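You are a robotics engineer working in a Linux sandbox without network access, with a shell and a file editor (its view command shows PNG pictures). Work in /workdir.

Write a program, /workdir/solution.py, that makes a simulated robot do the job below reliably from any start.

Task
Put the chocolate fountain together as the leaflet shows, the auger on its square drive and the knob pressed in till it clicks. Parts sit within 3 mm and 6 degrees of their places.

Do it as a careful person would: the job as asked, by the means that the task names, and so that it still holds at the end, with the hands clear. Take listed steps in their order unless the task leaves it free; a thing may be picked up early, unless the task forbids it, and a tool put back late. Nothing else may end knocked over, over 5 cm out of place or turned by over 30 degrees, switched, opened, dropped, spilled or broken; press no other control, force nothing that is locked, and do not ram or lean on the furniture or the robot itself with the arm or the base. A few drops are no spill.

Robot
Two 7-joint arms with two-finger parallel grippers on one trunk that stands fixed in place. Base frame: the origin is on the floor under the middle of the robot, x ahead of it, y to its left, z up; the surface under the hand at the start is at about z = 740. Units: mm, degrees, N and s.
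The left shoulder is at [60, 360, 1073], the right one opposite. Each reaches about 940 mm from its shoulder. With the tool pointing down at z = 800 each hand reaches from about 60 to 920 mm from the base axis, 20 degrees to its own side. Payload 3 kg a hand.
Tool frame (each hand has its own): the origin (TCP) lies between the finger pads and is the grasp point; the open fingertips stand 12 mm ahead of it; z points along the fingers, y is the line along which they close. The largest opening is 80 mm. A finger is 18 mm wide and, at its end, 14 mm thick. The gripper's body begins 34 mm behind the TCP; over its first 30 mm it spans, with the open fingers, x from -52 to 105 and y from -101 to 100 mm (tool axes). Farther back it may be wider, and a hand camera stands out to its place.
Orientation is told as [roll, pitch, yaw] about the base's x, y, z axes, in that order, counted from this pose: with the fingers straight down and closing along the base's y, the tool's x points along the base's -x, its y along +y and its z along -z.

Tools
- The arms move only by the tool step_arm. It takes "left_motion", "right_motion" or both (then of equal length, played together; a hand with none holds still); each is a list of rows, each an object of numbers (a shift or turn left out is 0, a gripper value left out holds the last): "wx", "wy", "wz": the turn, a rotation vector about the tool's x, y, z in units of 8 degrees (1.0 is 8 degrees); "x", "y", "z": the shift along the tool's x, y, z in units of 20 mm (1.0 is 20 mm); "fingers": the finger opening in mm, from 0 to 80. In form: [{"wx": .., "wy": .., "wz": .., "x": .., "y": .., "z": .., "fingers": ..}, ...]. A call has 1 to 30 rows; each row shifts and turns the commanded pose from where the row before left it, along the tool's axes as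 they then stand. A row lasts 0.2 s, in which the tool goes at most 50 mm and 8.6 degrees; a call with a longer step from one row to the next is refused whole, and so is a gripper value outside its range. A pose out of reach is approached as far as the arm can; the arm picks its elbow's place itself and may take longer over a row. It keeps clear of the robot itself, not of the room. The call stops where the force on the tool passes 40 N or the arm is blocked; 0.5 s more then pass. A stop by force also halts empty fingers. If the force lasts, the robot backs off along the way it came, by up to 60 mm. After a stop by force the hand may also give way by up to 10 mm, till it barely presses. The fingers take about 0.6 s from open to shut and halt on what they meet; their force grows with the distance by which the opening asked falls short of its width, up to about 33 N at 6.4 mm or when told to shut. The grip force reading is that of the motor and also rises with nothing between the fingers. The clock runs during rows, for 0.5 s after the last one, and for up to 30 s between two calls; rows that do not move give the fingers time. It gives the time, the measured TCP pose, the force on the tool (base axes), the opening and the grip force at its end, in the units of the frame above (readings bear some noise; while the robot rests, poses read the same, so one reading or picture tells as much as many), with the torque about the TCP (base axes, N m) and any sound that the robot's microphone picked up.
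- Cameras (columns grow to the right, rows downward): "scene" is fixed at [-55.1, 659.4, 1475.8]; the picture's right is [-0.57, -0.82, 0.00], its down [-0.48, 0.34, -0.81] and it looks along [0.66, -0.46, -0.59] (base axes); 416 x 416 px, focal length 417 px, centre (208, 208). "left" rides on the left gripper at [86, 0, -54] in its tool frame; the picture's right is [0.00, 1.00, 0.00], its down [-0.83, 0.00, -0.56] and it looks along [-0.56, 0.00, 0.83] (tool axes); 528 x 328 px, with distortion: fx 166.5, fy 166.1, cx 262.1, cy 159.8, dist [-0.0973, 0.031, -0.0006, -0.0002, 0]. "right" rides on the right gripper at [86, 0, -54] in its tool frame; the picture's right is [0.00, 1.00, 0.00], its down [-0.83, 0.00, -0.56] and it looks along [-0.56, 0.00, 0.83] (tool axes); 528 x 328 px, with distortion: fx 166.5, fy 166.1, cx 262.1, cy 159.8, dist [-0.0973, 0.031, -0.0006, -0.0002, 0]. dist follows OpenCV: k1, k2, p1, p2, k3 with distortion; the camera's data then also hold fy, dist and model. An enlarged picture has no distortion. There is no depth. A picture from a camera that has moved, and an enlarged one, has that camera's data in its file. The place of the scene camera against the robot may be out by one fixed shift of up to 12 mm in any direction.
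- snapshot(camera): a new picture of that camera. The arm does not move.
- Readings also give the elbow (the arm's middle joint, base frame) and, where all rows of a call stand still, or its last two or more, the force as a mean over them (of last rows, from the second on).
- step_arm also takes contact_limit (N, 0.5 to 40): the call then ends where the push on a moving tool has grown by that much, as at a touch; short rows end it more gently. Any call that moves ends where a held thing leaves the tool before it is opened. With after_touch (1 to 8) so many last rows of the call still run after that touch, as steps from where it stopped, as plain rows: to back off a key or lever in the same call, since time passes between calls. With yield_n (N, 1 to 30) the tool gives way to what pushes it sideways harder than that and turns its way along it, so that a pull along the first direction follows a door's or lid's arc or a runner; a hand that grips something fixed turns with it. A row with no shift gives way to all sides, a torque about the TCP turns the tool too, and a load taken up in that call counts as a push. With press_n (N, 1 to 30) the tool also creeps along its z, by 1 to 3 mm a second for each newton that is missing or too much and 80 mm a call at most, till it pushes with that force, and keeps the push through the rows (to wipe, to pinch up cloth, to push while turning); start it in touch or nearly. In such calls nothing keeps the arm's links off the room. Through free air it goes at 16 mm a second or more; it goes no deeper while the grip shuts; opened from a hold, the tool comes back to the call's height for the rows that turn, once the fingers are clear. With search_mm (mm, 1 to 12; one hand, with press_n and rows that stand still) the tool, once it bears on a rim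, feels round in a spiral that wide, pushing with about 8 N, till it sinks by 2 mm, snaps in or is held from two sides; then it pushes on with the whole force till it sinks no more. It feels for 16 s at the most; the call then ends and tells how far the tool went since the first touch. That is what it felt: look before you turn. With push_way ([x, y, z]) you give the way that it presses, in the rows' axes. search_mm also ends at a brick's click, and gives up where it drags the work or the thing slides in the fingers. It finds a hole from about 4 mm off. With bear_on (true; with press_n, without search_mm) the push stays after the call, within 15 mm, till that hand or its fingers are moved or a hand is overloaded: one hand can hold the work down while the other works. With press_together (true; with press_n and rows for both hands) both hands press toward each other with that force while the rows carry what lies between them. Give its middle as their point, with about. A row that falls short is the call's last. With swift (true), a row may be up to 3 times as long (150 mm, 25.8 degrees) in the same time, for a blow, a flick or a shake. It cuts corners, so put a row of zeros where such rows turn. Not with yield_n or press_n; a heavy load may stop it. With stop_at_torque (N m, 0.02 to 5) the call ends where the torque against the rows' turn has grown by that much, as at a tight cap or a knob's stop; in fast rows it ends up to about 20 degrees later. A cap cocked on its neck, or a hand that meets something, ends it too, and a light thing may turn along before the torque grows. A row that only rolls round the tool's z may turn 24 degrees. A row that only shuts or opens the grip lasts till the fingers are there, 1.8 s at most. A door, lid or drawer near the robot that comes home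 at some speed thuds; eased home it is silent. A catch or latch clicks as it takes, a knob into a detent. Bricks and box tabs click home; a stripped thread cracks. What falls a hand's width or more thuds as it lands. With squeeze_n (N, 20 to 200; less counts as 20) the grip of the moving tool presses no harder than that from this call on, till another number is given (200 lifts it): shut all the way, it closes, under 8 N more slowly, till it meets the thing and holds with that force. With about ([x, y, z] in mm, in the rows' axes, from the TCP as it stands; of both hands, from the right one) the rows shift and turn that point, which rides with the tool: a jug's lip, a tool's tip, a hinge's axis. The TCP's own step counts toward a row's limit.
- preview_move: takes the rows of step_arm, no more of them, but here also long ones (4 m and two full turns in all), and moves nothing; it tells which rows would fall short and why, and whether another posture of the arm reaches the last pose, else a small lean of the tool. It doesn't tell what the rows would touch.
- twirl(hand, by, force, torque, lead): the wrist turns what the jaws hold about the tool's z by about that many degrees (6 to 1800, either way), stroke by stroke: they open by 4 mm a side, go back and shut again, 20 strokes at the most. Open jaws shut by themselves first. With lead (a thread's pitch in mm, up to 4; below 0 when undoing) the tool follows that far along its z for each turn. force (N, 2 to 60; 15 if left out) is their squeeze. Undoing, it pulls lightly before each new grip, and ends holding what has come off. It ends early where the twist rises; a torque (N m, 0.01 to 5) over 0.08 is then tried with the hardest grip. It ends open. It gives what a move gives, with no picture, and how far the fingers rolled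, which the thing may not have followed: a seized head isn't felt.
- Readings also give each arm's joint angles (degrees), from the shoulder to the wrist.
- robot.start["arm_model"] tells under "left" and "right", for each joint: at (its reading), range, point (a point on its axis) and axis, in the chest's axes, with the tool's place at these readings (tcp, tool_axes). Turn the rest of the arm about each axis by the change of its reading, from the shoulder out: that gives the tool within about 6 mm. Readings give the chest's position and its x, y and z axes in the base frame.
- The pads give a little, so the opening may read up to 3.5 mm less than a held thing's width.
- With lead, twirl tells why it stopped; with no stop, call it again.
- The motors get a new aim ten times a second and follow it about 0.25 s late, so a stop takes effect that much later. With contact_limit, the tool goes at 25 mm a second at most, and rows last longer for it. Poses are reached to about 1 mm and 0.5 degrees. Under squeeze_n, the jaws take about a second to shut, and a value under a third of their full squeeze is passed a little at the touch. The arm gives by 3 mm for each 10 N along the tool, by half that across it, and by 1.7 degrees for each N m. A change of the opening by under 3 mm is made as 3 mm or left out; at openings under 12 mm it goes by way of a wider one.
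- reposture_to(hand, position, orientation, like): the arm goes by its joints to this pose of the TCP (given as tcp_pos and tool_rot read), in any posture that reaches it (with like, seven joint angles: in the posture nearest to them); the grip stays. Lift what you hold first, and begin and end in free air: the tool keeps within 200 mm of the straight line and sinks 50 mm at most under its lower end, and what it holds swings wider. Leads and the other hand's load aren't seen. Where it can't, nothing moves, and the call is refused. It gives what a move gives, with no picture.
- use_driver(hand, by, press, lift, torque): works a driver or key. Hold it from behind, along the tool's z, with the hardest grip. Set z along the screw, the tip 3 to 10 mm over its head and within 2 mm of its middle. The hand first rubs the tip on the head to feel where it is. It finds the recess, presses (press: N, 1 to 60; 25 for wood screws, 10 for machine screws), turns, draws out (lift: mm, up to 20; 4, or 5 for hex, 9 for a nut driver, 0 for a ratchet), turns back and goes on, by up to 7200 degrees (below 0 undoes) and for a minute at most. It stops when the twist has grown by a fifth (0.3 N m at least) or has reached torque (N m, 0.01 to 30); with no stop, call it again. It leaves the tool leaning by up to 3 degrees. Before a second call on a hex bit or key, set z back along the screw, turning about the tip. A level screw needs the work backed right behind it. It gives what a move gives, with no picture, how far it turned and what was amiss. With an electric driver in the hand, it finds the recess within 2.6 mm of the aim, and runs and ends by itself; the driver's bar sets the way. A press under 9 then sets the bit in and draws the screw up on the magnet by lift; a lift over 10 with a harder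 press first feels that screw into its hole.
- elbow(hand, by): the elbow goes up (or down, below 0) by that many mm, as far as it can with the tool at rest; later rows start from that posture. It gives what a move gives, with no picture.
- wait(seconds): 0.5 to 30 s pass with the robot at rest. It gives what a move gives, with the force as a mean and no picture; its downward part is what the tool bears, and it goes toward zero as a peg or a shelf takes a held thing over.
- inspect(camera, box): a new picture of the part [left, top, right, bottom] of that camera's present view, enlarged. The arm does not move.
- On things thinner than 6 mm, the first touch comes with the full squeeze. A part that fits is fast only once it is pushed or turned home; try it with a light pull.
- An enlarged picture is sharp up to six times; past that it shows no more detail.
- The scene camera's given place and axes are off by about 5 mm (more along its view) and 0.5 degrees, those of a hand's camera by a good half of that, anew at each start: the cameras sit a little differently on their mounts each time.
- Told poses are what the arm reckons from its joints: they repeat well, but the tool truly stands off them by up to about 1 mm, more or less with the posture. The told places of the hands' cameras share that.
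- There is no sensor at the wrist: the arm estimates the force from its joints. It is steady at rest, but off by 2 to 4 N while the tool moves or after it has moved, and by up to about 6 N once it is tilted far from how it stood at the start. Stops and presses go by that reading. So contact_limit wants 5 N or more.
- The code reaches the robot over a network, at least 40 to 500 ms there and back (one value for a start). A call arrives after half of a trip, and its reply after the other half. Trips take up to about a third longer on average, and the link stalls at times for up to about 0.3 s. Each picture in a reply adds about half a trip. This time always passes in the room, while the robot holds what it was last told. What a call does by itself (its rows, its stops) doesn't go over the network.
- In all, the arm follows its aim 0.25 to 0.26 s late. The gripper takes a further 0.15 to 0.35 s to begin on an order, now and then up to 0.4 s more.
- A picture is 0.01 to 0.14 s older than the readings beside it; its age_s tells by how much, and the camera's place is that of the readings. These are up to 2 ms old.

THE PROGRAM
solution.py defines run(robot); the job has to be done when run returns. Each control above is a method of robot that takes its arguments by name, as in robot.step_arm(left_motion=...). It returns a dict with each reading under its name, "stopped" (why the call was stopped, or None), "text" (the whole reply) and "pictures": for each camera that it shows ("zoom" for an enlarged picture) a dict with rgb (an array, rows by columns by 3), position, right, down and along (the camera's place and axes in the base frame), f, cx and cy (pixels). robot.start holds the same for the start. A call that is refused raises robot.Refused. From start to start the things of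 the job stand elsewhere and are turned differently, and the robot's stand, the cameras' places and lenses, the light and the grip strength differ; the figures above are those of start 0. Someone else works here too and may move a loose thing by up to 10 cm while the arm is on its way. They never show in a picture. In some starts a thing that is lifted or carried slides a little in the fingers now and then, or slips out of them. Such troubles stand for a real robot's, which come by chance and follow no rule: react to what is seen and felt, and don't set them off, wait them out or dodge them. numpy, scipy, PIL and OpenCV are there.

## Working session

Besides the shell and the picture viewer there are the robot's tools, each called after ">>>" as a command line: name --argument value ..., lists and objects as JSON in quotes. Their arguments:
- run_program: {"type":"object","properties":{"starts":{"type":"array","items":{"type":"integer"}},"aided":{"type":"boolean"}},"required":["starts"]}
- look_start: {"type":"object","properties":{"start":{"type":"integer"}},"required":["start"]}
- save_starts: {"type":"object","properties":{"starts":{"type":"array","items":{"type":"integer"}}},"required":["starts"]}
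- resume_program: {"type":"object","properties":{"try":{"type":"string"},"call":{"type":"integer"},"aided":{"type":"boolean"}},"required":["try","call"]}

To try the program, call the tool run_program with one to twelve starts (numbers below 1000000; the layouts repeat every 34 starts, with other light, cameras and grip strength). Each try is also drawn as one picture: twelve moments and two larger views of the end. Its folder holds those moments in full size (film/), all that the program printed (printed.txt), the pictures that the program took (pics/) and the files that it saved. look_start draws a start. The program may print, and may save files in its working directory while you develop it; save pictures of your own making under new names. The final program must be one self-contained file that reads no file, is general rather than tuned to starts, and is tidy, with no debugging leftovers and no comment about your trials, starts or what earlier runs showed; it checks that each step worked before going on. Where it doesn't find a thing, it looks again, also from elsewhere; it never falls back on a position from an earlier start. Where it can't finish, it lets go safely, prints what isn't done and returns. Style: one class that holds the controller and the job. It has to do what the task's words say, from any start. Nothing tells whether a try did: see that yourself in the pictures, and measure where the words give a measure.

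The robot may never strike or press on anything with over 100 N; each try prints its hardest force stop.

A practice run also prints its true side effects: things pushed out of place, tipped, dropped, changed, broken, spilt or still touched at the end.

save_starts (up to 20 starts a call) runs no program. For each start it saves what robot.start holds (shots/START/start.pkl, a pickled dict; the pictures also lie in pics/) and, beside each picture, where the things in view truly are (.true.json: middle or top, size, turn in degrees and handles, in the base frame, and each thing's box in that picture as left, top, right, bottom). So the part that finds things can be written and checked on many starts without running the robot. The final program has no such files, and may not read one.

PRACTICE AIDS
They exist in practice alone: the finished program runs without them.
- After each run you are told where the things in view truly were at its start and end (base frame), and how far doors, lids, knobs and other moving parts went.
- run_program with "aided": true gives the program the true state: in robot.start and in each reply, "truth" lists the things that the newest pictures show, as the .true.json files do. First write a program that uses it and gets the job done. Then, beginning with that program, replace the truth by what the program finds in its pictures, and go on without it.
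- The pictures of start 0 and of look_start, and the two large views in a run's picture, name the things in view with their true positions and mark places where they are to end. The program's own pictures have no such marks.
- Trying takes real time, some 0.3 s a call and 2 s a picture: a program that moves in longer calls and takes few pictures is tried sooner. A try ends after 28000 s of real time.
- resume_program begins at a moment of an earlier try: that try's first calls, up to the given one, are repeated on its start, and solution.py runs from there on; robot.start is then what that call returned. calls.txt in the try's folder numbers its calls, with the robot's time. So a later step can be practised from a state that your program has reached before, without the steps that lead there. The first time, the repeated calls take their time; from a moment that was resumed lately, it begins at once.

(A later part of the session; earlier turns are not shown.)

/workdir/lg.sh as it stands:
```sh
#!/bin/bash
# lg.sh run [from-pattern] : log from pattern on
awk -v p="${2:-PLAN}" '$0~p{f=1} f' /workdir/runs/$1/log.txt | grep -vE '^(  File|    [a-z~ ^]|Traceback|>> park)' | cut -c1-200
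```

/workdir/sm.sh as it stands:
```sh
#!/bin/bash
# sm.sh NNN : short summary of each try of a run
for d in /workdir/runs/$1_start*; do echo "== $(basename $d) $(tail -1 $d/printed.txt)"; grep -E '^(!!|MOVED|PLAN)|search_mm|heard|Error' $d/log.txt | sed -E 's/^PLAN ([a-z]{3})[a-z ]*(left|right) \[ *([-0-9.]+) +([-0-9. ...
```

>>> run_program --starts '[34,35,36,37,39,41,42,43,44,45,46,47]' --aided true

```text
start 34: the program ran to its end; ended at 417 s after 263 calls; force stops 0; side effects: none; picture: runs/020_start34/film.png
truly, at the start (base frame, mm): fountain base middle [611.0, 76.0, 778.0], turned -92.0 degrees; fountain basin middle [594.0, 356.0, 757.0], turned 166.0 degrees; auger middle [789.0, 203.0, 837.0], turned -83.0 degrees; fountain column middle [779.0, -116.0, 824.0], turned -67.0 degrees; large fountain tier middle [477.0, -110.0, 756.0], turned 92.0 degrees; middle fountain tier middle [765.0, -271.0, 756.0], turned -149.0 degrees; small fountain tier middle [562.0, -349.0, 756.0], turned 20.0 degrees; fountain crown middle [791.0, -1.0, 753.0], turned 52.0 degrees; crown knob middle [748.0, 486.0, 751.0], turned -163.0 degrees; knob stand middle [765.0, 395.0, 750.0], turned -90.0 degrees; auger stand middle [789.0, 203.0, 761.0], turned -83.0 degrees; leaflet middle [947.0, 359.0, 873.0], turned -90.0 degrees
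truly, at the end (base frame, mm): fountain base middle [611.0, 76.0, 778.0], turned -92.0 degrees; fountain basin middle [611.0, 75.0, 807.0], turned 137.0 degrees; auger middle [611.0, 76.0, 869.0], turned -91.0 degrees; fountain column middle [610.0, 75.0, 878.0], turned -36.0 degrees; large fountain tier middle [609.0, 75.0, 850.0], turned 99.0 degrees; middle fountain tier middle [611.0, 75.0, 888.0], turned -104.0 degrees; small fountain tier middle [610.0, 76.0, 924.0], turned -10.0 degrees; fountain crown middle [609.0, 76.0, 966.0], turned 82.0 degrees; crown knob middle [609.0, 76.0, 977.0], turned 78.0 degrees
The fountain is put together.
clock 416 calls 263 cpu 55 stack 9 click True

start 35: the program ran to its end; ended at 465 s after 260 calls; force stops 0; side effects: none; picture: runs/020_start35/film.png
truly, at the start (base frame, mm): fountain base middle [651.0, -120.0, 778.0], turned -92.0 degrees; fountain basin middle [467.0, 127.0, 757.0], turned -21.0 degrees; auger middle [750.0, 35.0, 837.0], turned -77.0 degrees; fountain column middle [803.0, -180.0, 824.0], turned -80.0 degrees; large fountain tier middle [455.0, -237.0, 756.0], turned 63.0 degrees; middle fountain tier middle [925.0, -291.0, 756.0], turned -123.0 degrees; small fountain tier middle [682.0, -442.0, 756.0], turned 105.0 degrees; fountain crown middle [655.0, 163.0, 753.0], turned -15.0 degrees; crown knob middle [782.0, 340.0, 751.0], turned -126.0 degrees; auger stand middle [750.0, 35.0, 761.0], turned -77.0 degrees; knob stand middle [727.0, 299.0, 750.0], turned -103.0 degrees; leaflet middle [949.0, 183.0, 873.0], turned -89.0 degrees
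truly, at the end (base frame, mm): fountain base middle [651.0, -120.0, 778.0], turned -92.0 degrees; fountain basin middle [650.0, -119.0, 807.0], turned -50.0 degrees; auger middle [651.0, -120.0, 869.0], turned -92.0 degrees; fountain column middle [650.0, -119.0, 878.0], turned -81.0 degrees; large fountain tier middle [650.0, -119.0, 850.0], turned 152.0 degrees; middle fountain tier middle [650.0, -120.0, 888.0], turned -63.0 degrees; small fountain tier middle [649.0, -119.0, 924.0], turned 120.0 degrees; fountain crown middle [650.0, -119.0, 966.0], turned -30.0 degrees; crown knob middle [650.0, -119.0, 977.0], turned 100.0 degrees
The fountain is put together.
clock 465 calls 260 cpu 52 stack 9 click True

start 36: the program ran to its end; ended at 511 s after 282 calls; force stops 0; side effects: none; picture: runs/020_start36/film.png
truly, at the start (base frame, mm): fountain base middle [534.0, 6.0, 778.0], turned 90.0 degrees; fountain basin middle [602.0, 213.0, 757.0], turned -80.0 degrees; auger middle [761.0, 180.0, 837.0], turned -93.0 degrees; fountain column middle [872.0, -72.0, 824.0], turned -10.0 degrees; large fountain tier middle [615.0, -175.0, 756.0], turned -95.0 degrees; middle fountain tier middle [843.0, -219.0, 756.0], turned 122.0 degrees; small fountain tier middle [682.0, -334.0, 756.0], turned -154.0 degrees; fountain crown middle [678.0, 369.0, 753.0], turned 86.0 degrees; crown knob middle [785.0, 268.0, 751.0], turned -74.0 degrees; knob stand middle [765.0, 345.0, 750.0], turned -90.0 degrees; auger stand middle [761.0, 180.0, 761.0], turned -93.0 degrees; leaflet middle [944.0, 308.0, 873.0], turned -91.0 degrees
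truly, at the end (base frame, mm): fountain base middle [534.0, 6.0, 778.0], turned 90.0 degrees; fountain basin middle [534.0, 7.0, 807.0], turned -95.0 degrees; fountain column middle [535.0, 6.0, 878.0], turned 84.0 degrees; large fountain tier middle [535.0, 6.0, 850.0], turned -77.0 degrees; middle fountain tier middle [534.0, 6.0, 888.0], turned 122.0 degrees; small fountain tier middle [535.0, 6.0, 924.0], turned -108.0 degrees; fountain crown middle [535.0, 7.0, 966.0], turned 59.0 degrees; crown knob middle [535.0, 7.0, 977.0], turned 100.0 degrees
Trouble: the fingers missed the crown
The fountain is put together.
clock 511 calls 282 cpu 52 stack 9 click True

start 37: the program ran to its end; ended at 443 s after 272 calls; force stops 0; side effects: none; picture: runs/020_start37/film.png
truly, at the start (base frame, mm): fountain base middle [672.0, -72.0, 778.0], turned -86.0 degrees; fountain basin middle [542.0, 156.0, 757.0], turned 169.0 degrees; auger middle [785.0, 87.0, 837.0], turned -74.0 degrees; fountain column middle [825.0, -138.0, 824.0], turned -170.0 degrees; large fountain tier middle [546.0, -251.0, 756.0], turned 170.0 degrees; middle fountain tier middle [815.0, -292.0, 756.0], turned -27.0 degrees; small fountain tier middle [599.0, -422.0, 756.0], turned 131.0 degrees; fountain crown middle [761.0, 186.0, 753.0], turned -80.0 degrees; crown knob middle [690.0, 106.0, 751.0], turned 0.0 degrees; auger stand middle [785.0, 87.0, 761.0], turned -74.0 degrees; knob stand middle [765.0, 295.0, 750.0], turned -90.0 degrees
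truly, at the end (base frame, mm): fountain base middle [672.0, -72.0, 778.0], turned -86.0 degrees; fountain basin middle [673.0, -72.0, 807.0], turned 154.0 degrees; fountain column middle [673.0, -73.0, 878.0], turned -156.0 degrees; large fountain tier middle [673.0, -73.0, 850.0], turned -145.0 degrees; middle fountain tier middle [673.0, -72.0, 888.0], turned 4.0 degrees; small fountain tier middle [673.0, -72.0, 924.0], turned 113.0 degrees; fountain crown middle [674.0, -73.0, 966.0], turned -1.0 degrees; crown knob middle [674.0, -73.0, 977.0], turned -97.0 degrees
Trouble: the fingers met something on their way to the crown
The fountain is put together.
clock 443 calls 272 cpu 56 stack 9 click True

start 39: the program ran to its end; ended at 579 s after 310 calls; force stops 0; side effects: none; picture: runs/020_start39/film.png
truly, at the start (base frame, mm): fountain base middle [557.0, -4.0, 778.0], turned 95.0 degrees; fountain basin middle [498.0, 243.0, 757.0], turned -177.0 degrees; auger middle [701.0, 182.0, 837.0], turned -90.0 degrees; fountain column middle [724.0, 18.0, 824.0], turned -159.0 degrees; large fountain tier middle [599.0, -216.0, 756.0], turned -127.0 degrees; middle fountain tier middle [796.0, -231.0, 756.0], turned 162.0 degrees; small fountain tier middle [695.0, -436.0, 756.0], turned -79.0 degrees; fountain crown middle [830.0, -74.0, 753.0], turned -123.0 degrees; crown knob middle [773.0, 423.0, 751.0], turned 105.0 degrees; auger stand middle [701.0, 182.0, 761.0], turned -90.0 degrees; knob stand middle [765.0, 345.0, 750.0], turned -90.0 degrees
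truly, at the end (base frame, mm): fountain base middle [557.0, -4.0, 778.0], turned 95.0 degrees; fountain basin middle [556.0, -3.0, 807.0], turned 154.0 degrees; fountain column middle [557.0, -2.0, 878.0], turned -159.0 degrees; large fountain tier middle [557.0, -2.0, 850.0], turned -114.0 degrees; middle fountain tier middle [556.0, -3.0, 888.0], turned 177.0 degrees; small fountain tier middle [557.0, -2.0, 924.0], turned -49.0 degrees; fountain crown middle [557.0, -2.0, 966.0], turned -78.0 degrees; crown knob middle [557.0, -2.0, 977.0], turned 126.0 degrees
Trouble: the middle tier slipped out of the fingers
Trouble: the knob slipped out of the fingers
The fountain is put together.
clock 579 calls 310 cpu 72 stack 9 click True

start 41: the program ran to its end; ended at 821 s after 707 calls; force stops 0; side effects: none; picture: runs/020_start41/film.png
truly, at the start (base frame, mm): fountain base middle [646.0, 41.0, 778.0], turned 5.0 degrees; fountain basin middle [530.0, 282.0, 757.0], turned 65.0 degrees; auger middle [796.0, 169.0, 837.0], turned -98.0 degrees; fountain column middle [761.0, -112.0, 824.0], turned -103.0 degrees; large fountain tier middle [543.0, -157.0, 756.0], turned -91.0 degrees; middle fountain tier middle [804.0, -230.0, 756.0], turned -12.0 degrees; small fountain tier middle [872.0, -30.0, 756.0], turned 68.0 degrees; fountain crown middle [804.0, 309.0, 753.0], turned -103.0 degrees; crown knob middle [724.0, 227.0, 751.0], turned 2.0 degrees; auger stand middle [796.0, 169.0, 761.0], turned -98.0 degrees; knob stand middle [765.0, 395.0, 750.0], turned -90.0 degrees
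truly, at the end (base frame, mm): fountain base middle [646.0, 41.0, 778.0], turned 5.0 degrees; fountain basin middle [646.0, 41.0, 807.0], turned 50.0 degrees; fountain column middle [645.0, 40.0, 878.0], turned -89.0 degrees; large fountain tier middle [645.0, 40.0, 850.0], turned -85.0 degrees; middle fountain tier middle [804.0, -230.0, 756.0], turned -12.0 degrees; small fountain tier middle [872.0, -30.0, 756.0], turned 68.0 degrees; fountain crown middle [804.0, 309.0, 753.0], turned -103.0 degrees
Trouble: can't find the middle tier
Trouble: can't find the middle tier
Trouble: can't find the middle tier
Trouble: can't get a steady view of the middle tier
Trouble: can't find the middle tier
Trouble: can't find the middle tier
Trouble: can't find the middle tier
Not done: middle tier, small tier, crown, knob not in place.
clock 821 calls 707 cpu 88 stack 5 click False

start 42: the program ran to its end; ended at 421 s after 254 calls; force stops 0; side effects: none; picture: runs/020_start42/film.png
truly, at the start (base frame, mm): fountain base middle [559.0, 0.0, 778.0], turned 150.0 degrees; fountain basin middle [575.0, 217.0, 757.0], turned -178.0 degrees; auger middle [788.0, 130.0, 837.0], turned -94.0 degrees; fountain column middle [744.0, 25.0, 824.0], turned 52.0 degrees; large fountain tier middle [582.0, -208.0, 756.0], turned -18.0 degrees; middle fountain tier middle [806.0, -292.0, 756.0], turned 135.0 degrees; small fountain tier middle [530.0, -366.0, 756.0], turned 101.0 degrees; fountain crown middle [716.0, 230.0, 753.0], turned 0.0 degrees; crown knob middle [661.0, 344.0, 751.0], turned -96.0 degrees; knob stand middle [765.0, 345.0, 750.0], turned -90.0 degrees; auger stand middle [788.0, 130.0, 761.0], turned -94.0 degrees; leaflet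 middle [947.0, 284.0, 873.0], turned -91.0 degrees
truly, at the end (base frame, mm): fountain base middle [559.0, 0.0, 778.0], turned 150.0 degrees; fountain basin middle [559.0, 1.0, 807.0], turned 167.0 degrees; auger middle [559.0, 1.0, 869.0], turned -122.0 degrees; fountain column middle [559.0, 1.0, 878.0], turned 54.0 degrees; large fountain tier middle [559.0, 0.0, 850.0], turned 8.0 degrees; middle fountain tier middle [559.0, 1.0, 888.0], turned 165.0 degrees; small fountain tier middle [559.0, 1.0, 924.0], turned 131.0 degrees; fountain crown middle [559.0, 1.0, 966.0], turned -15.0 degrees; crown knob middle [559.0, 1.0, 977.0], turned 91.0 degrees
Trouble: the fingers met something on their way to the small tier
The fountain is put together.
clock 421 calls 254 cpu 43 stack 9 click True

start 43: the program ran to its end; ended at 453 s after 273 calls; force stops 0; side effects: none; picture: runs/020_start43/film.png
truly, at the start (base frame, mm): fountain base middle [503.0, 128.0, 778.0], turned 149.0 degrees; fountain basin middle [611.0, 380.0, 757.0], turned 96.0 degrees; auger middle [721.0, 195.0, 837.0], turned -93.0 degrees; fountain column middle [615.0, -211.0, 824.0], turned -91.0 degrees; large fountain tier middle [484.0, -94.0, 756.0], turned -5.0 degrees; middle fountain tier middle [778.0, -34.0, 756.0], turned 5.0 degrees; small fountain tier middle [594.0, -332.0, 756.0], turned -88.0 degrees; fountain crown middle [802.0, 96.0, 753.0], turned 59.0 degrees; crown knob middle [811.0, 363.0, 751.0], turned 159.0 degrees; auger stand middle [721.0, 195.0, 761.0], turned -93.0 degrees; knob stand middle [765.0, 445.0, 750.0], turned -90.0 degrees
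truly, at the end (base frame, mm): fountain base middle [503.0, 128.0, 778.0], turned 149.0 degrees; fountain basin middle [503.0, 127.0, 807.0], turned 66.0 degrees; auger middle [503.0, 127.0, 869.0], turned -121.0 degrees; fountain column middle [503.0, 127.0, 878.0], turned -61.0 degrees; large fountain tier middle [504.0, 126.0, 850.0], turned 10.0 degrees; middle fountain tier middle [503.0, 127.0, 888.0], turned 19.0 degrees; small fountain tier middle [503.0, 127.0, 924.0], turned -53.0 degrees; fountain crown middle [504.0, 127.0, 966.0], turned 14.0 degrees; crown knob middle [504.0, 127.0, 977.0], turned -73.0 degrees
Trouble: the small tier slipped out of the fingers
The fountain is put together.
clock 453 calls 273 cpu 50 stack 9 click True

start 44: the program ran to its end; ended at 463 s after 283 calls; force stops 0; side effects: none; picture: runs/020_start44/film.png
truly, at the start (base frame, mm): fountain base middle [630.0, -70.0, 778.0], turned -176.0 degrees; fountain basin middle [501.0, 187.0, 757.0], turned -6.0 degrees; auger middle [769.0, 93.0, 837.0], turned -103.0 degrees; fountain column middle [773.0, -95.0, 824.0], turned -103.0 degrees; large fountain tier middle [593.0, -301.0, 756.0], turned -88.0 degrees; middle fountain tier middle [879.0, -335.0, 756.0], turned 12.0 degrees; small fountain tier middle [722.0, -460.0, 756.0], turned -150.0 degrees; fountain crown middle [797.0, 206.0, 753.0], turned 168.0 degrees; crown knob middle [704.0, 202.0, 751.0], turned 163.0 degrees
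truly, at the end (base frame, mm): fountain base middle [630.0, -70.0, 778.0], turned -176.0 degrees; fountain basin middle [630.0, -70.0, 807.0], turned -21.0 degrees; auger middle [630.0, -70.0, 869.0], turned -86.0 degrees; fountain column middle [630.0, -71.0, 878.0], turned -89.0 degrees; large fountain tier middle [630.0, -72.0, 850.0], turned -58.0 degrees; middle fountain tier middle [630.0, -71.0, 888.0], turned 43.0 degrees; small fountain tier middle [630.0, -71.0, 924.0], turned -105.0 degrees; fountain crown middle [630.0, -71.0, 966.0], turned 103.0 degrees; crown knob middle [630.0, -71.0, 977.0], turned 56.0 degrees
Trouble: the middle tier slipped out of the fingers
The fountain is put together.
clock 463 calls 283 cpu 59 stack 9 click True

start 45: the program ran to its end; ended at 193 s after 148 calls; force stops 0; side effects: cf column is still touched; picture: runs/020_start45/film.png
truly, at the start (base frame, mm): fountain base middle [513.0, 119.0, 778.0], turned -11.0 degrees; fountain basin middle [470.0, 372.0, 757.0], turned 26.0 degrees; auger middle [793.0, 232.0, 837.0], turned -81.0 degrees; fountain column middle [670.0, 247.0, 824.0], turned 129.0 degrees; large fountain tier middle [723.0, 51.0, 756.0], turned -158.0 degrees; middle fountain tier middle [880.0, -139.0, 756.0], turned 163.0 degrees; small fountain tier middle [566.0, -140.0, 756.0], turned -126.0 degrees; fountain crown middle [725.0, 334.0, 753.0], turned 13.0 degrees; crown knob middle [713.0, 544.0, 751.0], turned -39.0 degrees; knob stand middle [679.0, 489.0, 750.0], turned -70.0 degrees; auger stand middle [793.0, 232.0, 761.0], turned -81.0 degrees
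truly, at the end (base frame, mm): fountain base middle [572.0, 199.0, 778.0], turned -13.0 degrees; fountain basin middle [570.0, 199.0, 809.0], turned 60.0 degrees; auger middle [569.0, 199.0, 871.0], turned -103.0 degrees; fountain column middle [671.0, 247.0, 864.0], turned 129.0 degrees; large fountain tier middle [723.0, 51.0, 756.0], turned -158.0 degrees; middle fountain tier middle [880.0, -139.0, 756.0], turned 163.0 degrees; small fountain tier middle [566.0, -140.0, 756.0], turned -126.0 degrees; fountain crown middle [725.0, 334.0, 753.0], turned 13.0 degrees; crown knob middle [713.0, 544.0, 751.0], turned -39.0 degrees; auger stand middle [793.0, 232.0, 761.0], turned -81.0 degrees; knob stand middle [679.0, 489.0, 750.0], turned -70.0 degrees; leaflet middle [954.0, 370.0, 873.0], turned -90.0 degrees
MOVED base call 29
MOVED base call 31
Trouble: the right camera's views of the base disagree
Trouble: the basin slipped out of the fingers
Trouble: no free way for the left arm
Trouble: no free way for the left arm
Trouble: no free way for the left arm
Trouble: no free way for the left arm
Trouble: no free way for the left arm
Trouble: no free way for the left arm
Trouble: no free way for the left arm
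Trouble: no free way for the left arm
Trouble: no free way for the left arm
Trouble: no free way for the left arm
Not done: column, large tier, middle tier, small tier, crown, knob not in place.
clock 192 calls 148 cpu 42 stack 3 click False

start 46: the program ran to its end; ended at 518 s after 304 calls; force stops 0; side effects: none; picture: runs/020_start46/film.png
truly, at the start (base frame, mm): fountain base middle [546.0, 214.0, 778.0], turned -170.0 degrees; fountain basin middle [480.0, 459.0, 757.0], turned 18.0 degrees; auger middle [702.0, 264.0, 837.0], turned -76.0 degrees; fountain column middle [932.0, 123.0, 824.0], turned -21.0 degrees; large fountain tier middle [613.0, 4.0, 756.0], turned 100.0 degrees; middle fountain tier middle [792.0, 31.0, 756.0], turned -119.0 degrees; small fountain tier middle [582.0, -211.0, 756.0], turned -165.0 degrees; fountain crown middle [774.0, 164.0, 753.0], turned -171.0 degrees; crown knob middle [802.0, 230.0, 751.0], turned -179.0 degrees; auger stand middle [702.0, 264.0, 761.0], turned -76.0 degrees
truly, at the end (base frame, mm): fountain base middle [546.0, 214.0, 778.0], turned -170.0 degrees; fountain basin middle [546.0, 214.0, 807.0], turned -12.0 degrees; auger middle [546.0, 214.0, 869.0], turned -80.0 degrees; fountain column middle [547.0, 214.0, 878.0], turned 155.0 degrees; large fountain tier middle [547.0, 214.0, 850.0], turned 115.0 degrees; middle fountain tier middle [547.0, 213.0, 888.0], turned -179.0 degrees; small fountain tier middle [547.0, 214.0, 924.0], turned -135.0 degrees; fountain crown middle [547.0, 214.0, 966.0], turned 113.0 degrees; crown knob middle [547.0, 214.0, 977.0], turned -87.0 degrees
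Trouble: the column stopped 152 mm from its seat
Trouble: the column stopped 21 mm from its seat
The fountain is put together.
clock 518 calls 304 cpu 54 stack 9 click True

start 47: the program ran to its end; ended at 404 s after 251 calls; force stops 0; side effects: none; picture: runs/020_start47/film.png
truly, at the start (base frame, mm): fountain base middle [581.0, -47.0, 778.0], turned 180.0 degrees; fountain basin middle [643.0, 255.0, 757.0], turned -156.0 degrees; auger middle [771.0, 51.0, 837.0], turned -56.0 degrees; fountain column middle [858.0, -73.0, 824.0], turned -58.0 degrees; large fountain tier middle [693.0, -231.0, 756.0], turned 70.0 degrees; middle fountain tier middle [894.0, -441.0, 756.0], turned -44.0 degrees; small fountain tier middle [601.0, -444.0, 756.0], turned 153.0 degrees; fountain crown middle [793.0, 437.0, 753.0], turned 110.0 degrees; crown knob middle [671.0, 82.0, 751.0], turned -53.0 degrees; auger stand middle [771.0, 51.0, 761.0], turned -56.0 degrees; knob stand middle [815.0, 295.0, 750.0], turned -90.0 degrees; leaflet middle [996.0, 220.0, 873.0], turned -91.0 degrees
truly, at the end (base frame, mm): fountain base middle [581.0, -47.0, 778.0], turned 180.0 degrees; fountain basin middle [581.0, -48.0, 807.0], turned 174.0 degrees; auger middle [581.0, -47.0, 869.0], turned -89.0 degrees; fountain column middle [581.0, -48.0, 878.0], turned 1.0 degrees; large fountain tier middle [581.0, -48.0, 850.0], turned 96.0 degrees; middle fountain tier middle [581.0, -48.0, 888.0], turned 49.0 degrees; small fountain tier middle [580.0, -48.0, 924.0], turned -162.0 degrees; fountain crown middle [581.0, -49.0, 966.0], turned 64.0 degrees; crown knob middle [581.0, -49.0, 977.0], turned -90.0 degrees
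The fountain is put together.
clock 404 calls 251 cpu 37 stack 9 click True
```

```bash
cd /workdir; ./sm.sh 020 | grep -v heard | cut -c1-230 | uniq; grep -h '^LOW' runs/020*/log.txt | awk '{n=$2; h=$NF; s=$(NF-2); a[n]=a[n] " " (h-s)} END{for(k in a) print k, a[k]}'
```

```text
== 020_start34 clock 416 calls 263 cpu 55 stack 9 click True
bas:L p10. g38; aug:L p0. g47; col:R p-12. g48; lar:L p0. g38; mid:R p0. g41; sma:R p15. g42; cro:R p-12. g22; kno:L p-0. g22; kno:L p45. g16; 
== 020_start35 clock 465 calls 260 cpu 52 stack 9 click True
bas:R p10. g38; aug:L p-12. g48; col:R p-12. g42; lar:L p-12. g22; mid:R p-33. g18; sma:R p0. g41; cro:R p-12. g35; kno:L p0. g20; kno:L p45. g16; 
== 020_start36 clock 511 calls 282 cpu 52 stack 9 click True
bas:L p10. g38; aug:L p0. g42; col:R p-33. g35; 
   #123 t215 r n2 [537.2   3.1 949.2] [  0.9 -33.6  90. ] F [-2.   0.3  5.9] w 32.5 {'press_n': 8, 'search_mm': 4, 'push_way': [0.5519369853120581, -0
lar:R p15. g23; mid:R p-12. g42; sma:R p0. g41; cro:L p15. g35; 
!! pick the fingers missed the crown
cro:L p15. g35; kno:L p0. g11; kno:L p45. g16; 
== 020_start37 clock 443 calls 272 cpu 56 stack 9 click True
bas:R p0. g37; aug:L p-12. g44; col:R p-12. g43; lar:L p-12. g42; mid:R p0. g41; sma:R p15. g42; cro:L p0. g29; 
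!! pick the fingers met something on their way to the crown
cro:L p-12. g25; kno:L p15. g23; kno:R p45. g16; 
== 020_start39 clock 579 calls 310 cpu 72 stack 9 click True
bas:R p0. g37; aug:L p0. g42; col:L p0. g43; lar:R p15. g26; mid:R p0. g41; 
!! pick the middle tier slipped out of the fingers
mid:R p0. g41; sma:R p0. g41; cro:R p-24. g29; kno:L p0. g22; kno:L p45. g16; 
   #247 t451 l n19 [ 581.5  112.6 1021.8] [  0.7 -22.3 -53.4] F [ 2.1  1.9 -1.8] w 0.0  STOP stopped in row 10  the held thing L the tool; the command
!! put the knob slipped out of the fingers
kno:L p0. g21; kno:R p45. g16; 
== 020_start41 clock 821 calls 707 cpu 88 stack 5 click False
bas:L p10. g38; aug:L p0. g40; col:R p0. g43; lar:L p0. g36; 
!! survey can't find the middle tier
!! fit can't get a steady view of the middle tier
!! survey can't find the middle tier
== 020_start42 clock 421 calls 254 cpu 43 stack 9 click True
bas:L p10. g38; aug:L p0. g37; col:R p-12. g42; lar:R p15. g22; mid:R p0. g41; sma:R p15. g42; 
!! pick the fingers met something on their way to the small tier
sma:R p15. g42; cro:L p0. g32; kno:L p45. g16; 
== 020_start43 clock 453 calls 273 cpu 50 stack 9 click True
bas:L p10. g38; aug:L p0. g47; col:R p0. g47; lar:L p15. g42; mid:R p-12. g42; sma:R p15. g42; 
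!! put the small tier slipped out of the fingers
sma:R p15. g42; cro:L p-12. g22; kno:L p0. g21; kno:R p45. g16; 
== 020_start44 clock 463 calls 283 cpu 59 stack 9 click True
bas:R p0. g37; aug:L p-12. g46; col:R p0. g39; lar:R p15. g42; mid:R p-12. g22; 
!! put the middle tier slipped out of the fingers
mid:R p-12. g38; sma:R p0. g41; cro:L p-12. g18; kno:L p0. g22; kno:L p45. g16; 
== 020_start45 clock 192 calls 148 cpu 42 stack 3 click False
MOVED base [513.0, 119.0, 778.0] -> [550.0, 169.0, 778.0] last seen at call 28 now 29
MOVED base [550.0, 169.0, 779.0] -> [572.0, 199.0, 778.0] last seen at call 30 now 31
!! calibrate the R camera's views of the base disagree
bas:L p10. g28; 
!! pick the basin slipped out of the fingers
bas:L p10. g28; aug:L p0. g26; col:L p0. g43; 
!! put no free way for the L arm
!! set_down no free way for the L arm
== 020_start46 clock 518 calls 304 cpu 54 stack 9 click True
bas:L p10. g32; aug:L p0. g43; col:L p42. g13; 
   #119 t177 l n2 [ 547.6  211.2 1100.2] [  0.   51.6 -59.8] F [ 2.6 -0.4  5.2] w 32.8 {'press_n': 8, 'search_mm': 4, 'push_way': [-0.781520472418819,
!! put the column stopped 152 mm from its seat
   #132 t217 l n2 [544.9 215.1 969.3] [-2.  51.3 13.9] F [ 1.9 -3.9  8.2] w 32.1 {'press_n': 8, 'search_mm': 4, 'push_way': [-0.7804304073383297, 0.00
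!! put the column stopped 21 mm from its seat
col:L p15. g46; lar:L p0. g41; mid:L p-12. g24; sma:L p0. g27; cro:L p15. g20; kno:L p0. g4; kno:R p45. g16; 
== 020_start47 clock 404 calls 251 cpu 37 stack 9 click True
bas:L p10. g38; aug:L p-12. g44; col:R p-24. g35; lar:R p0. g28; mid:R p-24. g30; sma:R p15. g42; cro:L p0. g34; kno:R p45. g10; 
crown  0.3 -0.6 -0.1 0.9 0 0 0.7 0.5 -0.1 -0.6
column  1.7 0.5 2.1 1 1.5 1.6 0.5 1.6 2.1 0.8 0.9
small  -0.7 0 0.2 0.1 -0.8 -0.8 -0.5 0.3 -0.2 0.1
basin  0.2 0.5 0.1 0.4 -0.2 0.6 1.6 -0.3 0.3 1.9 0.6 0.5
auger  -0.2 1.6 0.1 0.9 1.2 0.2 0.8 0.3 -0.1 1.5 -0.2 0.6
large  0.9 -0.7 0.4 -0.7 1.1 0.5 0.6 0 1 0.9 0.1
middle  -0.5 0.2 0.4 -0.7 -0.5 -0.5 0.9 0.2 1.2 0.3
knob  1 1.1 2.4 1.3 -0.3 -0.2 0.5 1.2 -0.6 2
```

```bash
cd /workdir && grep -E 'seek (base|basin|drive)|MOVED|>> |!!|STOP|LOW' runs/020_start45/log.txt | grep -v park | cut -c1-170 | head -64
```

```text
>> survey
  #3 seek base l q0.99 [513.2 121.5 740.2] lean 0.0 yaw -0.0 d [ 1.2 -0.5  0.2] truth d[0.2 2.5 0.7] yaw -11.0 tilt 0 0.1s
  #4 seek basin l q0.84 [471.6 376.  742.2] lean 0.0 yaw 0.0 d [-0.4  0.   2.2] truth d[1.6 4.  2.2] yaw 26.0 tilt 0 0.2s
>> calibrate right
  #28 seek base r q1.00 [511.  120.8 741.6] lean 0.0 yaw -0.0 d [-2.2 -0.7  1.4] truth d[-2.   1.8  2.1] yaw -11.0 tilt 0 0.1s
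MOVED base [513.0, 119.0, 778.0] -> [550.0, 169.0, 778.0] last seen at call 28 now 29
  #30 seek base r q0.00 [520.6 124.5 740. ] lean 0.0 yaw 0.0 d [9.2 3.8 0. ] truth d[-29.4 -44.5  -0.5] yaw -14.0 tilt 0 0.0s
MOVED base [550.0, 169.0, 779.0] -> [572.0, 199.0, 778.0] last seen at call 30 now 31
  #32 seek base r q0.00 [506.2 124.4 740. ] lean 0.0 yaw 0.0 d [-5.2  3.7  0. ] truth d[-65.8 -74.6   0.5] yaw -13.0 tilt 0 0.1s
  #34 seek base r q0.00 [505.  124.8 741.9] lean 0.0 yaw 0.0 d [-6.4  4.1  1.9] truth d[-67.  -74.2   2.4] yaw -13.0 tilt 0 0.0s
  #36 seek base r q0.00 [516.7 118.4 740. ] lean 0.0 yaw 0.0 d [ 5.3 -2.3  0. ] truth d[-55.3 -80.6   0.5] yaw -13.0 tilt 0 0.0s
  #38 seek base r q0.00 [505.9 108.8 740. ] lean 0.0 yaw 0.0 d [ -5.5 -11.9   0. ] truth d[-66.1 -90.2   0.5] yaw -13.0 tilt 0 0.0s
!! calibrate the right camera's views of the base disagree
>> find_again right base
  #40 seek base r q0.99 [574.6 200.5 739.9] lean 0.0 yaw 0.0 d [ 0.6  0.6 -0.1] truth d[2.6 1.5 0.4] yaw -13.0 tilt 0 0.1s
>> survey
>> calibrate right
  #54 seek base r q1.00 [569.3 201.2 740.2] lean 0.0 yaw -0.0 d [-5.3  0.7  0.2] truth d[-2.7  2.2  0.7] yaw -13.0 tilt 0 0.1s
  #56 seek base r q0.90 [569.4 201.3 740.7] lean 0.0 yaw 0.0 d [0.1 0.1 0.7] truth d[-2.6  2.3  1.2] yaw -13.0 tilt 0 0.1s
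  #58 seek base r q0.88 [569.9 197.4 740.3] lean 0.0 yaw -0.0 d [ 0.2 -3.6  0.3] truth d[-2.1 -1.6  0.8] yaw -13.0 tilt 0 0.1s
  #60 seek base r q0.97 [571.3 199.9 739.9] lean 0.0 yaw 0.0 d [-0.7  0.6 -0.1] truth d[-0.7  0.9  0.4] yaw -13.0 tilt 0 0.1s
  #62 seek base r q0.81 [571.8 199.2 740.7] lean 0.0 yaw -0.0 d [ 0.1 -0.2  0.7] truth d[-0.2  0.2  1.2] yaw -13.0 tilt 0 0.1s
  #65 seek base r q0.88 [571.8 199.1 739.9] lean 0.0 yaw -0.0 d [ 0.1 -0.3 -0.1] truth d[-0.2  0.1  0.4] yaw -13.0 tilt 0 0.1s
>> calibrate left
  #69 seek base l q1.00 [569.5 201.5 740.6] lean 0.0 yaw -0.0 d [-2.2  2.2  0.6] truth d[-2.5  2.5  1.1] yaw -13.0 tilt 0 0.2s
  #71 seek base l q0.91 [570.3 201.6 740.3] lean 0.0 yaw 0.0 d [ 0.6 -0.1  0.3] truth d[-1.7  2.6  0.8] yaw -13.0 tilt 0 0.1s
  #73 seek base l q0.94 [573.2 199.1 740.2] lean 0.0 yaw 0.0 d [ 2.6 -2.3  0.2] truth d[1.2 0.1 0.7] yaw -13.0 tilt 0 0.1s
  #76 seek base l q1.00 [569.9 198.9 739.8] lean 0.0 yaw -0.0 d [-0.7  0.2 -0.2] truth d[-2.1 -0.1  0.3] yaw -13.0 tilt 0 0.1s
  #78 seek base l q0.91 [570.2 198.9 740.5] lean 0.0 yaw 0.0 d [-0.1 -0.   0.5] truth d[-1.8 -0.1  1. ] yaw -13.0 tilt 0 0.1s
  #81 seek base l q0.99 [570.4 199.1 740.4] lean 0.0 yaw 0.0 d [0.1 0.2 0.4] truth d[-1.6  0.1  0.9] yaw -13.0 tilt 0 0.1s
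  #81 seek basin l q0.84 [470.  374.2 740. ] lean 0.0 yaw -0.0 d [-1.6 -1.9  0. ] truth d[0.  2.2 0. ] yaw 26.0 tilt 0 0.1s
  #82 seek drive l q0.82 [570.1 199.  740. ] lean 0.0 yaw 75.9 d [-0.2  0.   0. ]  0.2s
>> fit basin
  #85 seek basin l q0.89 [469.9 372.  740.8] lean 0.0 yaw 0.0 d [-0.2 -2.2  0.8] truth d[-0.1 -0.   0.8] yaw 26.0 tilt 0 0.1s
>> pick
   #90 t118 l n6 [471.  372.1 802.1] [-0.4  9.8  0. ] F [ 0.2  0.9 -1.8] w 48.5  STOP stopped in row 4 (the held thing left the tool; the commanded p
!! pick the basin slipped out of the fingers
>> fit basin
>> find_again left basin
  #94 seek basin l q0.89 [469.8 371.7 740.8] lean 0.0 yaw 0.0 d [-0.2  0.2  0.8] truth d[-0.2 -0.3  0.8] yaw 26.0 tilt 0 0.1s
  #96 seek basin l q0.90 [469.7 371.7 740.5] lean 0.0 yaw -0.0 d [-0.   0.   0.5] truth d[-0.3 -0.3  0.5] yaw 26.0 tilt 0 0.1s
>> pick
>> put left
  #102 seek basin l q0.88 [469.5 372.  781.1] lean 0.2 yaw -0.0 d [ 0.4 -0.2  0.8] truth d[-0.4 -0.   1.1] yaw 26.0 tilt 0 0.2s
  #104 seek base l q0.93 [571.  197.4 739.9] lean 0.0 yaw 0.0 d [ 0.9 -1.5 -0.1] truth d[-1.  -1.6  0.4] yaw -13.0 tilt 0 0.1s
  #106 seek basin l q0.90 [570.8 197.2 838.7] lean 0.1 yaw 30.1 d [ 0.1  0.4 -0.2] truth d[-0.2 -0.8  0.7] yaw 56.0 tilt 0 0.4s
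   #112 t144 l n15 [572.4 198.4 821.2] [ 0.3  9.8 29.7] F [-1.3  1.7 -0.8] w 58.3 {'contact_limit': 7} STOP stopped in row 13  the force on the tool changed by as much as
LOW basin slide 0 height 1.9
>> check left basin
  #116 seek basin l q0.91 [570.9 198.4 791. ] lean 0.3 yaw 29.7 d [-0.   0.9  1.1] truth d[-1.  -0.6  1. ] yaw 59.0 tilt 0 0.2s
>> fit auger
>> pick
>> put left
  #129 seek basin l q0.88 [570.4 198.3 790.4] lean 0.0 yaw -0.0 d [-0.6  0.8  0.4] truth d[-1.6 -0.7  0.4] yaw 59.0 tilt 0 0.2s
  #130 seek drive l q0.85 [570.2 199.  740.3] lean 0.0 yaw 75.4 d [-0.2  0.8 -0. ]  0.2s
   #134 t173 l n13 [571.8 198.  917.5] [  0.1   0.3 -38.1] F [0.3 0.  0.1] w 20.3 {'contact_limit': 7} STOP stopped in row 11  the force on the tool changed by as much as
LOW auger slide 0 height 1.5
>> check left auger
>> fit column
>> pick
>> put left
!! put no free way for the left arm
>> fit column
>> put left
```

```bash
cd /workdir && for s in 36 37 42; do echo == $s; grep -B9 -A7 -m1 '^!! pick' runs/020_start$s/log.txt | grep -v '>> park' | cut -c1-185; done
```

```text
== 36
  #195 seek crown l q0.84 [678.4 370.3 740.1] lean 0.0 yaw 0.0 d [ 1.3 -0.1  0.1] truth d[0.4 1.3 0.6] yaw 86.0 tilt 0 0.1s
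PLAN crown left [679.9 370.3 767.9  -0.   15.    0. ] merit 48 gap 35 56
>> pick
   #196 t353 l n3 [678.5 370.3 832.7] [-0.1 15.1  0. ] F [-3.2 -0.4 -1.2] w 73.8  
   #197 t354 l n4 [680.1 370.6 798.2] [-0.1 15.1  0. ] F [ 0.   1.2 -2.1] w 73.8  
   #198 t357 l n9 [679.9 371.  767.5] [ 0.1 14.6  0.1] F [-2.2  0.3 -1.3] w 73.8 {'contact_limit': 8} 
   #199 t359 l n3 [679.7 371.  767.5] [ 0.  14.6  0.1] F [-2.3  0.3 -1.4] w 0.0  
   #200 t361 l n3 [679.7 370.9 767.5] [ 0.  14.6  0.1] F [-2.2  0.5 -1.3] w 73.8  
   #201 t363 l n3 [680.5 370.3 797.7] [ 0.  14.6  0.1] F [ 0.3  2.  -2.5] w 73.8  
!! pick the fingers missed the crown
>> fit crown
   #202 t365 l n2 [680.2 370.7 832.3] [-0.1 15.1  0. ] F [-1.5  1.1 -0.7] w 73.8  
  #203 seek crown l q0.06 [688.  365.3 739.9] lean 0.0 yaw -0.0 d [ 9.6 -5.  -0.1] truth d[ 61.  -39.7   0.4] yaw 89.0 tilt 0 0.1s
>> find_again left crown
  #205 seek crown l q0.86 [627.6 405.5 740.1] lean 0.0 yaw -0.0 d [-0.4  0.5  0.1] truth d[0.6 0.5 0.6] yaw 89.0 tilt 0 0.1s
== 37
   #191 t299 r n13 [ 337.8 -469.  1079.1] [ 0.3 -0.1 -0.3] F [ 1.  -0.1  0.3] w 79.6  
   #192 t302 l n14 [761.1 185.6 831.4] [ -0.1   0.3 -44.8] F [-0.5  0.  -1.4] w 80.0  
  #193 seek crown l q0.91 [761.4 185.8 740. ] lean 0.0 yaw 0.0 d [-0.7  0.  -0. ] truth d[ 0.4 -0.2  0.5] yaw -80.0 tilt 0 0.1s
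PLAN crown left [761.4 185.8 766.    0.    0.  -44.9] merit 47 gap 29 56
>> pick
   #194 t304 l n3 [761.6 185.8 830.8] [ -0.1   0.2 -44.8] F [-1.3 -1.6  0. ] w 73.9  
   #195 t306 l n4 [762.3 185.9 796.9] [ -0.2  -0.3 -44.9] F [-2.1 -0.8  0.7] w 73.9  
   #196 t308 l n9 [761.7 186.1 779.5] [  0.   -0.1 -45.1] F [ 0.1 -3.   1.1] w 73.9 {'contact_limit': 8} STOP stopped in row 7 (the force on the tool changed by as much as w
   #197 t309 l n3 [761.7 185.9 809.1] [  0.2  -0.1 -45.1] F [-0.5 -2.6 -1.3] w 73.9  
!! pick the fingers met something on their way to the crown
>> fit crown
   #198 t311 l n2 [761.2 185.7 830.9] [  0.2  -0.1 -45.1] F [ 0.  -1.6 -2. ] w 73.9  
  #199 seek crown l q0.12 [750.5 176.8 742.6] lean 0.0 yaw 0.0 d [-11.   -9.    2.6] truth d[48.5 11.8  3.1] yaw -76.0 tilt 0 0.2s
>> find_again left crown
  #201 seek crown l q0.91 [702.2 165.8 739.6] lean 0.0 yaw -0.0 d [ 0.2  0.8 -0.4] truth d[0.2 0.8 0.1] yaw -76.0 tilt 0 0.2s
== 42
   #166 t271 r n4 [ 472.1  -62.7 1021.8] [ 0.1  0.1 30.2] F [0.1 0.4 2.5] w 80.0  
   #167 t274 r n9 [ 532.2 -366.9  840.6] [ 0.1 15.1  0.2] F [ 1.8 -1.6  1.9] w 80.0  
  #168 seek small tier r q0.93 [ 529.6 -366.7  739.8] lean 0.0 yaw 0.0 d [-1.5 -1.  -0.2] truth d[-0.4 -0.7 -0.2] yaw 101.0 tilt 0 0.1s
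PLAN small tier right [ 531.2 -366.7  774.9    0.    15.    -0. ] merit 47 gap 42 41
>> pick
   #169 t276 r n3 [ 532.2 -366.6  840.7] [ 0.1 15.   0.2] F [ 1.8 -1.6  1.9] w 59.0  
   #170 t277 r n4 [ 531.5 -367.2  804.5] [ 0.1 15.2 -0.3] F [ 0. -1.  2.] w 59.0  
   #171 t280 r n9 [ 531.3 -366.3  785.8] [ 0.  14.7  0.2] F [-0.9 -0.2  4.4] w 58.9 {'contact_limit': 8} STOP stopped in row 8 ( the force on the tool changed by as much as 
   #172 t281 r n3 [ 530.8 -366.2  814.9] [-0.2 14.8  0.1] F [0.4 0.5 2.7] w 59.0  
!! pick the fingers met something on their way to the small tier
>> fit small tier
   #173 t284 r n2 [ 531.8 -367.   839.7] [ 0.1 15.2 -0.3] F [ 0.5 -2.  -0.9] w 59.0  
  #174 seek small tier r q0.14 [ 538.8 -365.2  740. ] lean 0.0 yaw -0.0 d [ 9.2  1.5 -0. ] truth d[  8.8 -59.2  -0. ] yaw 101.0 tilt 0 0.1s
>> find_again right small tier
  #176 seek small tier r q0.89 [ 529.9 -306.9  739.5] lean 0.0 yaw 0.0 d [-0.1 -0.2 -0.5] truth d[-0.1 -0.9 -0.5] yaw 101.0 tilt 0 0.1s
```

```bash
cd /workdir && grep -E 'seek middle' runs/020_start41/log.txt | awk '{print}' | grep -E 'truth d\[ *-?[0-9]\.[0-9]* +-?[0-9]\.' | cut -c1-150 | head -12; for s in 39 43 44; do echo == $s; grep -B3 -A12 'slipped' runs/020_start$s/log.txt | grep -E 'STOP|seek|!!' | cut -c1-150| head -9; done
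```

```text
== 39
   #152 t261 r n6 [ 794.9 -232.3  811.9] [ 0.   0.4 15.2] F [ 1.2  0.4 -0.8] w 0.0  STOP stopped in row 6 ( the held thing left the tool; the commande
!! pick the middle tier slipped out of the fingers
  #156 seek middle tier r q0.84 [ 794.8 -230.6  740.4] lean 0.0 yaw 0.0 d [0.8 0.6 0.4] truth d[-0.2 -0.6  0.4] yaw 161.0 tilt 0 0.1s
  #158 seek middle tier r q0.90 [ 794.7 -231.   740.4] lean 0.0 yaw 0.0 d [-0.1 -0.5  0.4] truth d[-0.3 -1.   0.4] yaw 161.0 tilt 0 0.1s
  #245 seek knob l q0.83 [638.1 418.2 790.8] lean 89.5 yaw -119.1 d [ 0.6 -0.8 -0.3] truth d[ 1.6  0.2 -0. ] yaw -30.0 tilt 90 0.2s
   #247 t451 l n19 [ 581.5  112.6 1021.8] [  0.7 -22.3 -53.4] F [ 2.1  1.9 -1.8] w 0.0  STOP stopped in row 10  the held thing left the tool; the comm
!! put the knob slipped out of the fingers
  #251 seek knob l q0.00 [448.5 -58.  751. ] lean 90.0 yaw 180.0 d [0. 0. 0.] truth d[-106. -227.    0.] yaw -154.0 tilt 90 0.4s
  #255 seek knob r q0.00 [470.5 -38.3 751. ] lean 90.0 yaw 180.0 d [0. 0. 0.] truth d[ -84.  -207.3    0. ] yaw -154.0 tilt 90 0.3s
== 43
  #177 seek small tier r q0.77 [ 593.4 -332.1  780.9] lean 0.7 yaw -0.1 d [ 0.5 -0.   0.6] truth d[0.6 0.  0.9] yaw -88.0 tilt 0 0.2s
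   #178 t277 r n14 [ 582.4 -254.3  892. ] [-0.1 15.2  6.3] F [0.8 0.9 1.4] w 0.0  STOP stopped in row 4 ( the held thing left the tool; the commanded 
!! put the small tier slipped out of the fingers
  #182 seek small tier r q0.96 [ 587.1 -285.3  739.6] lean 0.0 yaw -0.0 d [ 1.1  1.  -0.4] truth d[ 1.1 -0.3 -0.4] yaw -80.0 tilt 0 0.1s
  #184 seek small tier r q0.91 [ 586.8 -284.9  740.3] lean 0.0 yaw -0.0 d [-0.3  0.4  0.3] truth d[0.8 0.1 0.3] yaw -80.0 tilt 0 0.1s
== 44
  #162 seek middle tier r q1.00 [ 877.7 -333.5  779.8] lean 0.2 yaw -0.0 d [-0.5  0.3 -0.3] truth d[-1.3  0.5 -0.2] yaw 12.0 tilt 0 0.3s
   #163 t251 r n10 [ 841.9 -289.4  890.2] [ -0.3 -12.    5.5] F [2.1 0.6 1.4] w 0.0  STOP stopped in row 4 ( the held thing left the tool; the command
!! put the middle tier slipped out of the fingers
  #167 seek middle tier r q0.90 [ 860.1 -308.4  739.7] lean 0.0 yaw -0.0 d [ 0.1  0.4 -0.3] truth d[-1.9  0.6 -0.3] yaw 14.0 tilt 0 0.1s
  #169 seek middle tier r q0.93 [ 860.4 -308.2  739. ] lean 0.0 yaw 0.0 d [ 0.3  0.2 -1. ] truth d[-1.6  0.8 -1. ] yaw 14.0 tilt 0 0.1s
```

```bash
cd /workdir && ./lg.sh 020_start46 'PLAN column' | head -46 | cut -c1-170
```

```text
PLAN column left [ 926.8  124.1  894.9    0.    42.  -180. ] merit 20 gap 13 33
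>> pick
   #103 t138 l n3 [929.  124.  960.7] [   0.5   42.  -179.6] F [-1.7 -3.5  0.6] w 50.6  
   #104 t140 l n4 [926.6 124.3 924.5] [ -0.4  42.2 179.8] F [-1.  -3.1  0.8] w 50.6  
   #105 t142 l n9 [926.8 123.8 895.3] [ -0.1  41.8 179.9] F [-1.4 -2.8  0.2] w 50.6 {'contact_limit': 8} 
   #106 t144 l n3 [926.9 123.8 895.4] [ -0.2  41.8 179.9] F [-1.3 -2.8  0.2] w 32.8  
   #107 t146 l n6 [926.7 124.6 934.3] [ -0.1  41.7 179.9] F [-0.5 -3.4 -1.1] w 32.8  
>> put left
  #108 seek column l q0.72 [902.3 124.6 781.5] lean 9.7 yaw -0.0 d [-28.    0.    2.6] truth d[-14.5   0.7   1.3] yaw -21.0 tilt 0 0.3s
   #109 t151 l n20 [ 602.   119.4 1121.2] [ -0.2  51.2 -60.4] F [ 1.1 -1.3 -1.6] w 32.8  
  #110 seek basin l q0.74 [546.7 212.9 789.2] lean 0.0 yaw -0.0 d [ 0.5 -1.9 -0.8] truth d[ 0.7 -0.1 -0.8] yaw -12.0 tilt 0 0.2s
   #111 t153 l n5 [ 546.8  211.2 1119.3] [ -0.2  51.4 -60.1] F [ 0.7 -0.1 -0.6] w 32.8  
  #112 seek column l q0.71 [546.  212.9 964.2] lean 0.2 yaw 119.9 d [ 0.2  0.2 -0.4] truth d[  7.6 -12.   -1.8] yaw 99.0 tilt 10 0.4s
   #113 t155 l n3 [ 548.1  211.4 1104.4] [ -0.2  51.4 -60.1] F [ 3.  -0.2 -0.4] w 32.8  
   #114 t156 l n2 [ 548.1  211.4 1104.5] [ -0.2  51.4 -60.1] F [ 3.  -0.2 -0.4] w 32.8  
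   #115 t157 l n2 [ 547.   211.  1104.3] [ -0.2  51.4 -60.1] F [ 2.4 -0.3  0.3] w 32.8  
   #116 t158 l n2 [ 547.   211.  1104.2] [ -0.2  51.4 -60.1] F [ 2.3 -0.3  0.3] w 32.8  
   #117 t159 l n2 [ 548.6  210.7 1104.3] [ -0.2  51.5 -60.1] F [ 1.8 -1.  -1.1] w 32.8  
   #118 t160 l n20 [ 548.5  210.7 1100.2] [ -0.1  51.4 -60.1] F [ 2.1 -0.7  0.9] w 32.8 {'contact_limit': 7} STOP stopped in row 4 (the force on the tool changed by as mu
   #119 t177 l n2 [ 547.6  211.2 1100.2] [  0.   51.6 -59.8] F [ 2.6 -0.4  5.2] w 32.8 {'press_n': 8, 'search_mm': 4, 'push_way': [-0.781520472418819, 0.00108887475704211
   #120 t178 l n19 [ 548.   211.1 1100.2] [  0.2  51.6 -59.6] F [ 1.2 -1.   0. ] w 32.8 {'contact_limit': 7} STOP stopped in row 2 (the force on the tool changed by as mu
   #121 t180 l n3 [ 547.7  211.7 1119.7] [ -0.6  51.6 -60.2] F [ 1.8 -1.3 -0.7] w 32.8  
!! put the column stopped 152 mm from its seat
>> fit column
>> put left
  #122 seek column l q0.65 [542.1 222.2 965.3] lean 3.4 yaw 119.8 d [-3.9  8.7  0.7] truth d[ 5.4 -8.1 -1.8] yaw 99.0 tilt 10 0.3s
   #123 t184 l n13 [ 617.1  231.1 1121. ] [-0.7 48.1 14.9] F [ 0.2 -1.7 -0.6] w 32.8  
  #124 seek basin l q0.60 [546.9 213.3 789.6] lean 0.0 yaw -0.0 d [ 0.2  0.3 -0.4] truth d[ 0.9  0.3 -0.4] yaw -12.0 tilt 0 0.2s
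   #125 t185 l n4 [ 549.4  214.6 1119.8] [-0.7 48.1 14.8] F [0.5 0.2 0.5] w 32.8  
  #126 seek column l q0.66 [556.5 216.8 964.9] lean 3.4 yaw -165.0 d [ 9.6  2.6 -0.1] truth d[14.6  4.5 -1.3] yaw 174.0 tilt 6 0.3s
   #127 t187 l n3 [ 549.   212.9 1105. ] [-0.7 51.7 14.8] F [ 1.9 -1.9 -1.3] w 32.8  
   #128 t188 l n2 [ 548.7  213.9 1104.6] [-0.7 51.6 14.8] F [ 1.4 -1.5 -0.8] w 32.8  
   #129 t192 l n20 [ 549.4  213.1 1048.8] [-0.7 51.9 14.7] F [ 0.2 -1.1  0.7] w 32.8 {'contact_limit': 7} 
   #130 t197 l n19 [549.  213.  995.6] [-0.7 51.6 15.3] F [-1.5 -2.2  1.7] w 32.8 {'contact_limit': 7} 
   #131 t200 l n19 [548.3 213.7 970.3] [-0.5 51.3 14.9] F [-2.1 -2.1 -0.5] w 32.8 {'contact_limit': 7} STOP stopped in row 11  the force on the tool changed by as much as
   #132 t217 l n2 [544.9 215.1 969.3] [-2.  51.3 13.9] F [ 1.9 -3.9  8.2] w 32.1 {'press_n': 8, 'search_mm': 4, 'push_way': [-0.7804304073383297, 0.005456202235611149, 0.
   #133 t218 l n11 [544.5 215.6 969.4] [-1.1 51.  14.5] F [ 0.8 -1.7 -0.5] w 32.1 {'contact_limit': 7} STOP stopped in row 3 (the force on the tool changed by as much as 
   #134 t221 l n12 [ 545.3  216.5 1121.2] [-1.1 51.2 14.5] F [-0.5 -1.7 -1.8] w 32.1  
!! put the column stopped 21 mm from its seat
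>> fit column
>> set_down left
   #135 t224 l n3 [ 545.3  215.6 1180.8] [-1.1 51.2 14. ] F [ 1.6 -1.5 -1.3] w 32.1  
   #136 t227 l n12 [441.2 401.1 945.8] [ 0.2 51.5  0.5] F [ 2.8 -1.4  0.6] w 32.1  
   #137 t228 l n3 [442.5 399.5 921.6] [-0.9 51.6 -0.3] F [ 1.2 -1.1 -0.3] w 32.1  
   #138 t232 l n13 [442.7 399.3 894.1] [-0.9 51.6 -0.3] F [ 1.2 -0.1  1.5] w 32.1 {'contact_limit': 6} STOP stopped in row 12  the force on the tool changed by as much as
   #139 t233 l n3 [441.7 398.9 894.1] [-0.8 51.6 -0.2] F [ 1.1 -0.9  0.4] w 43.3  
```

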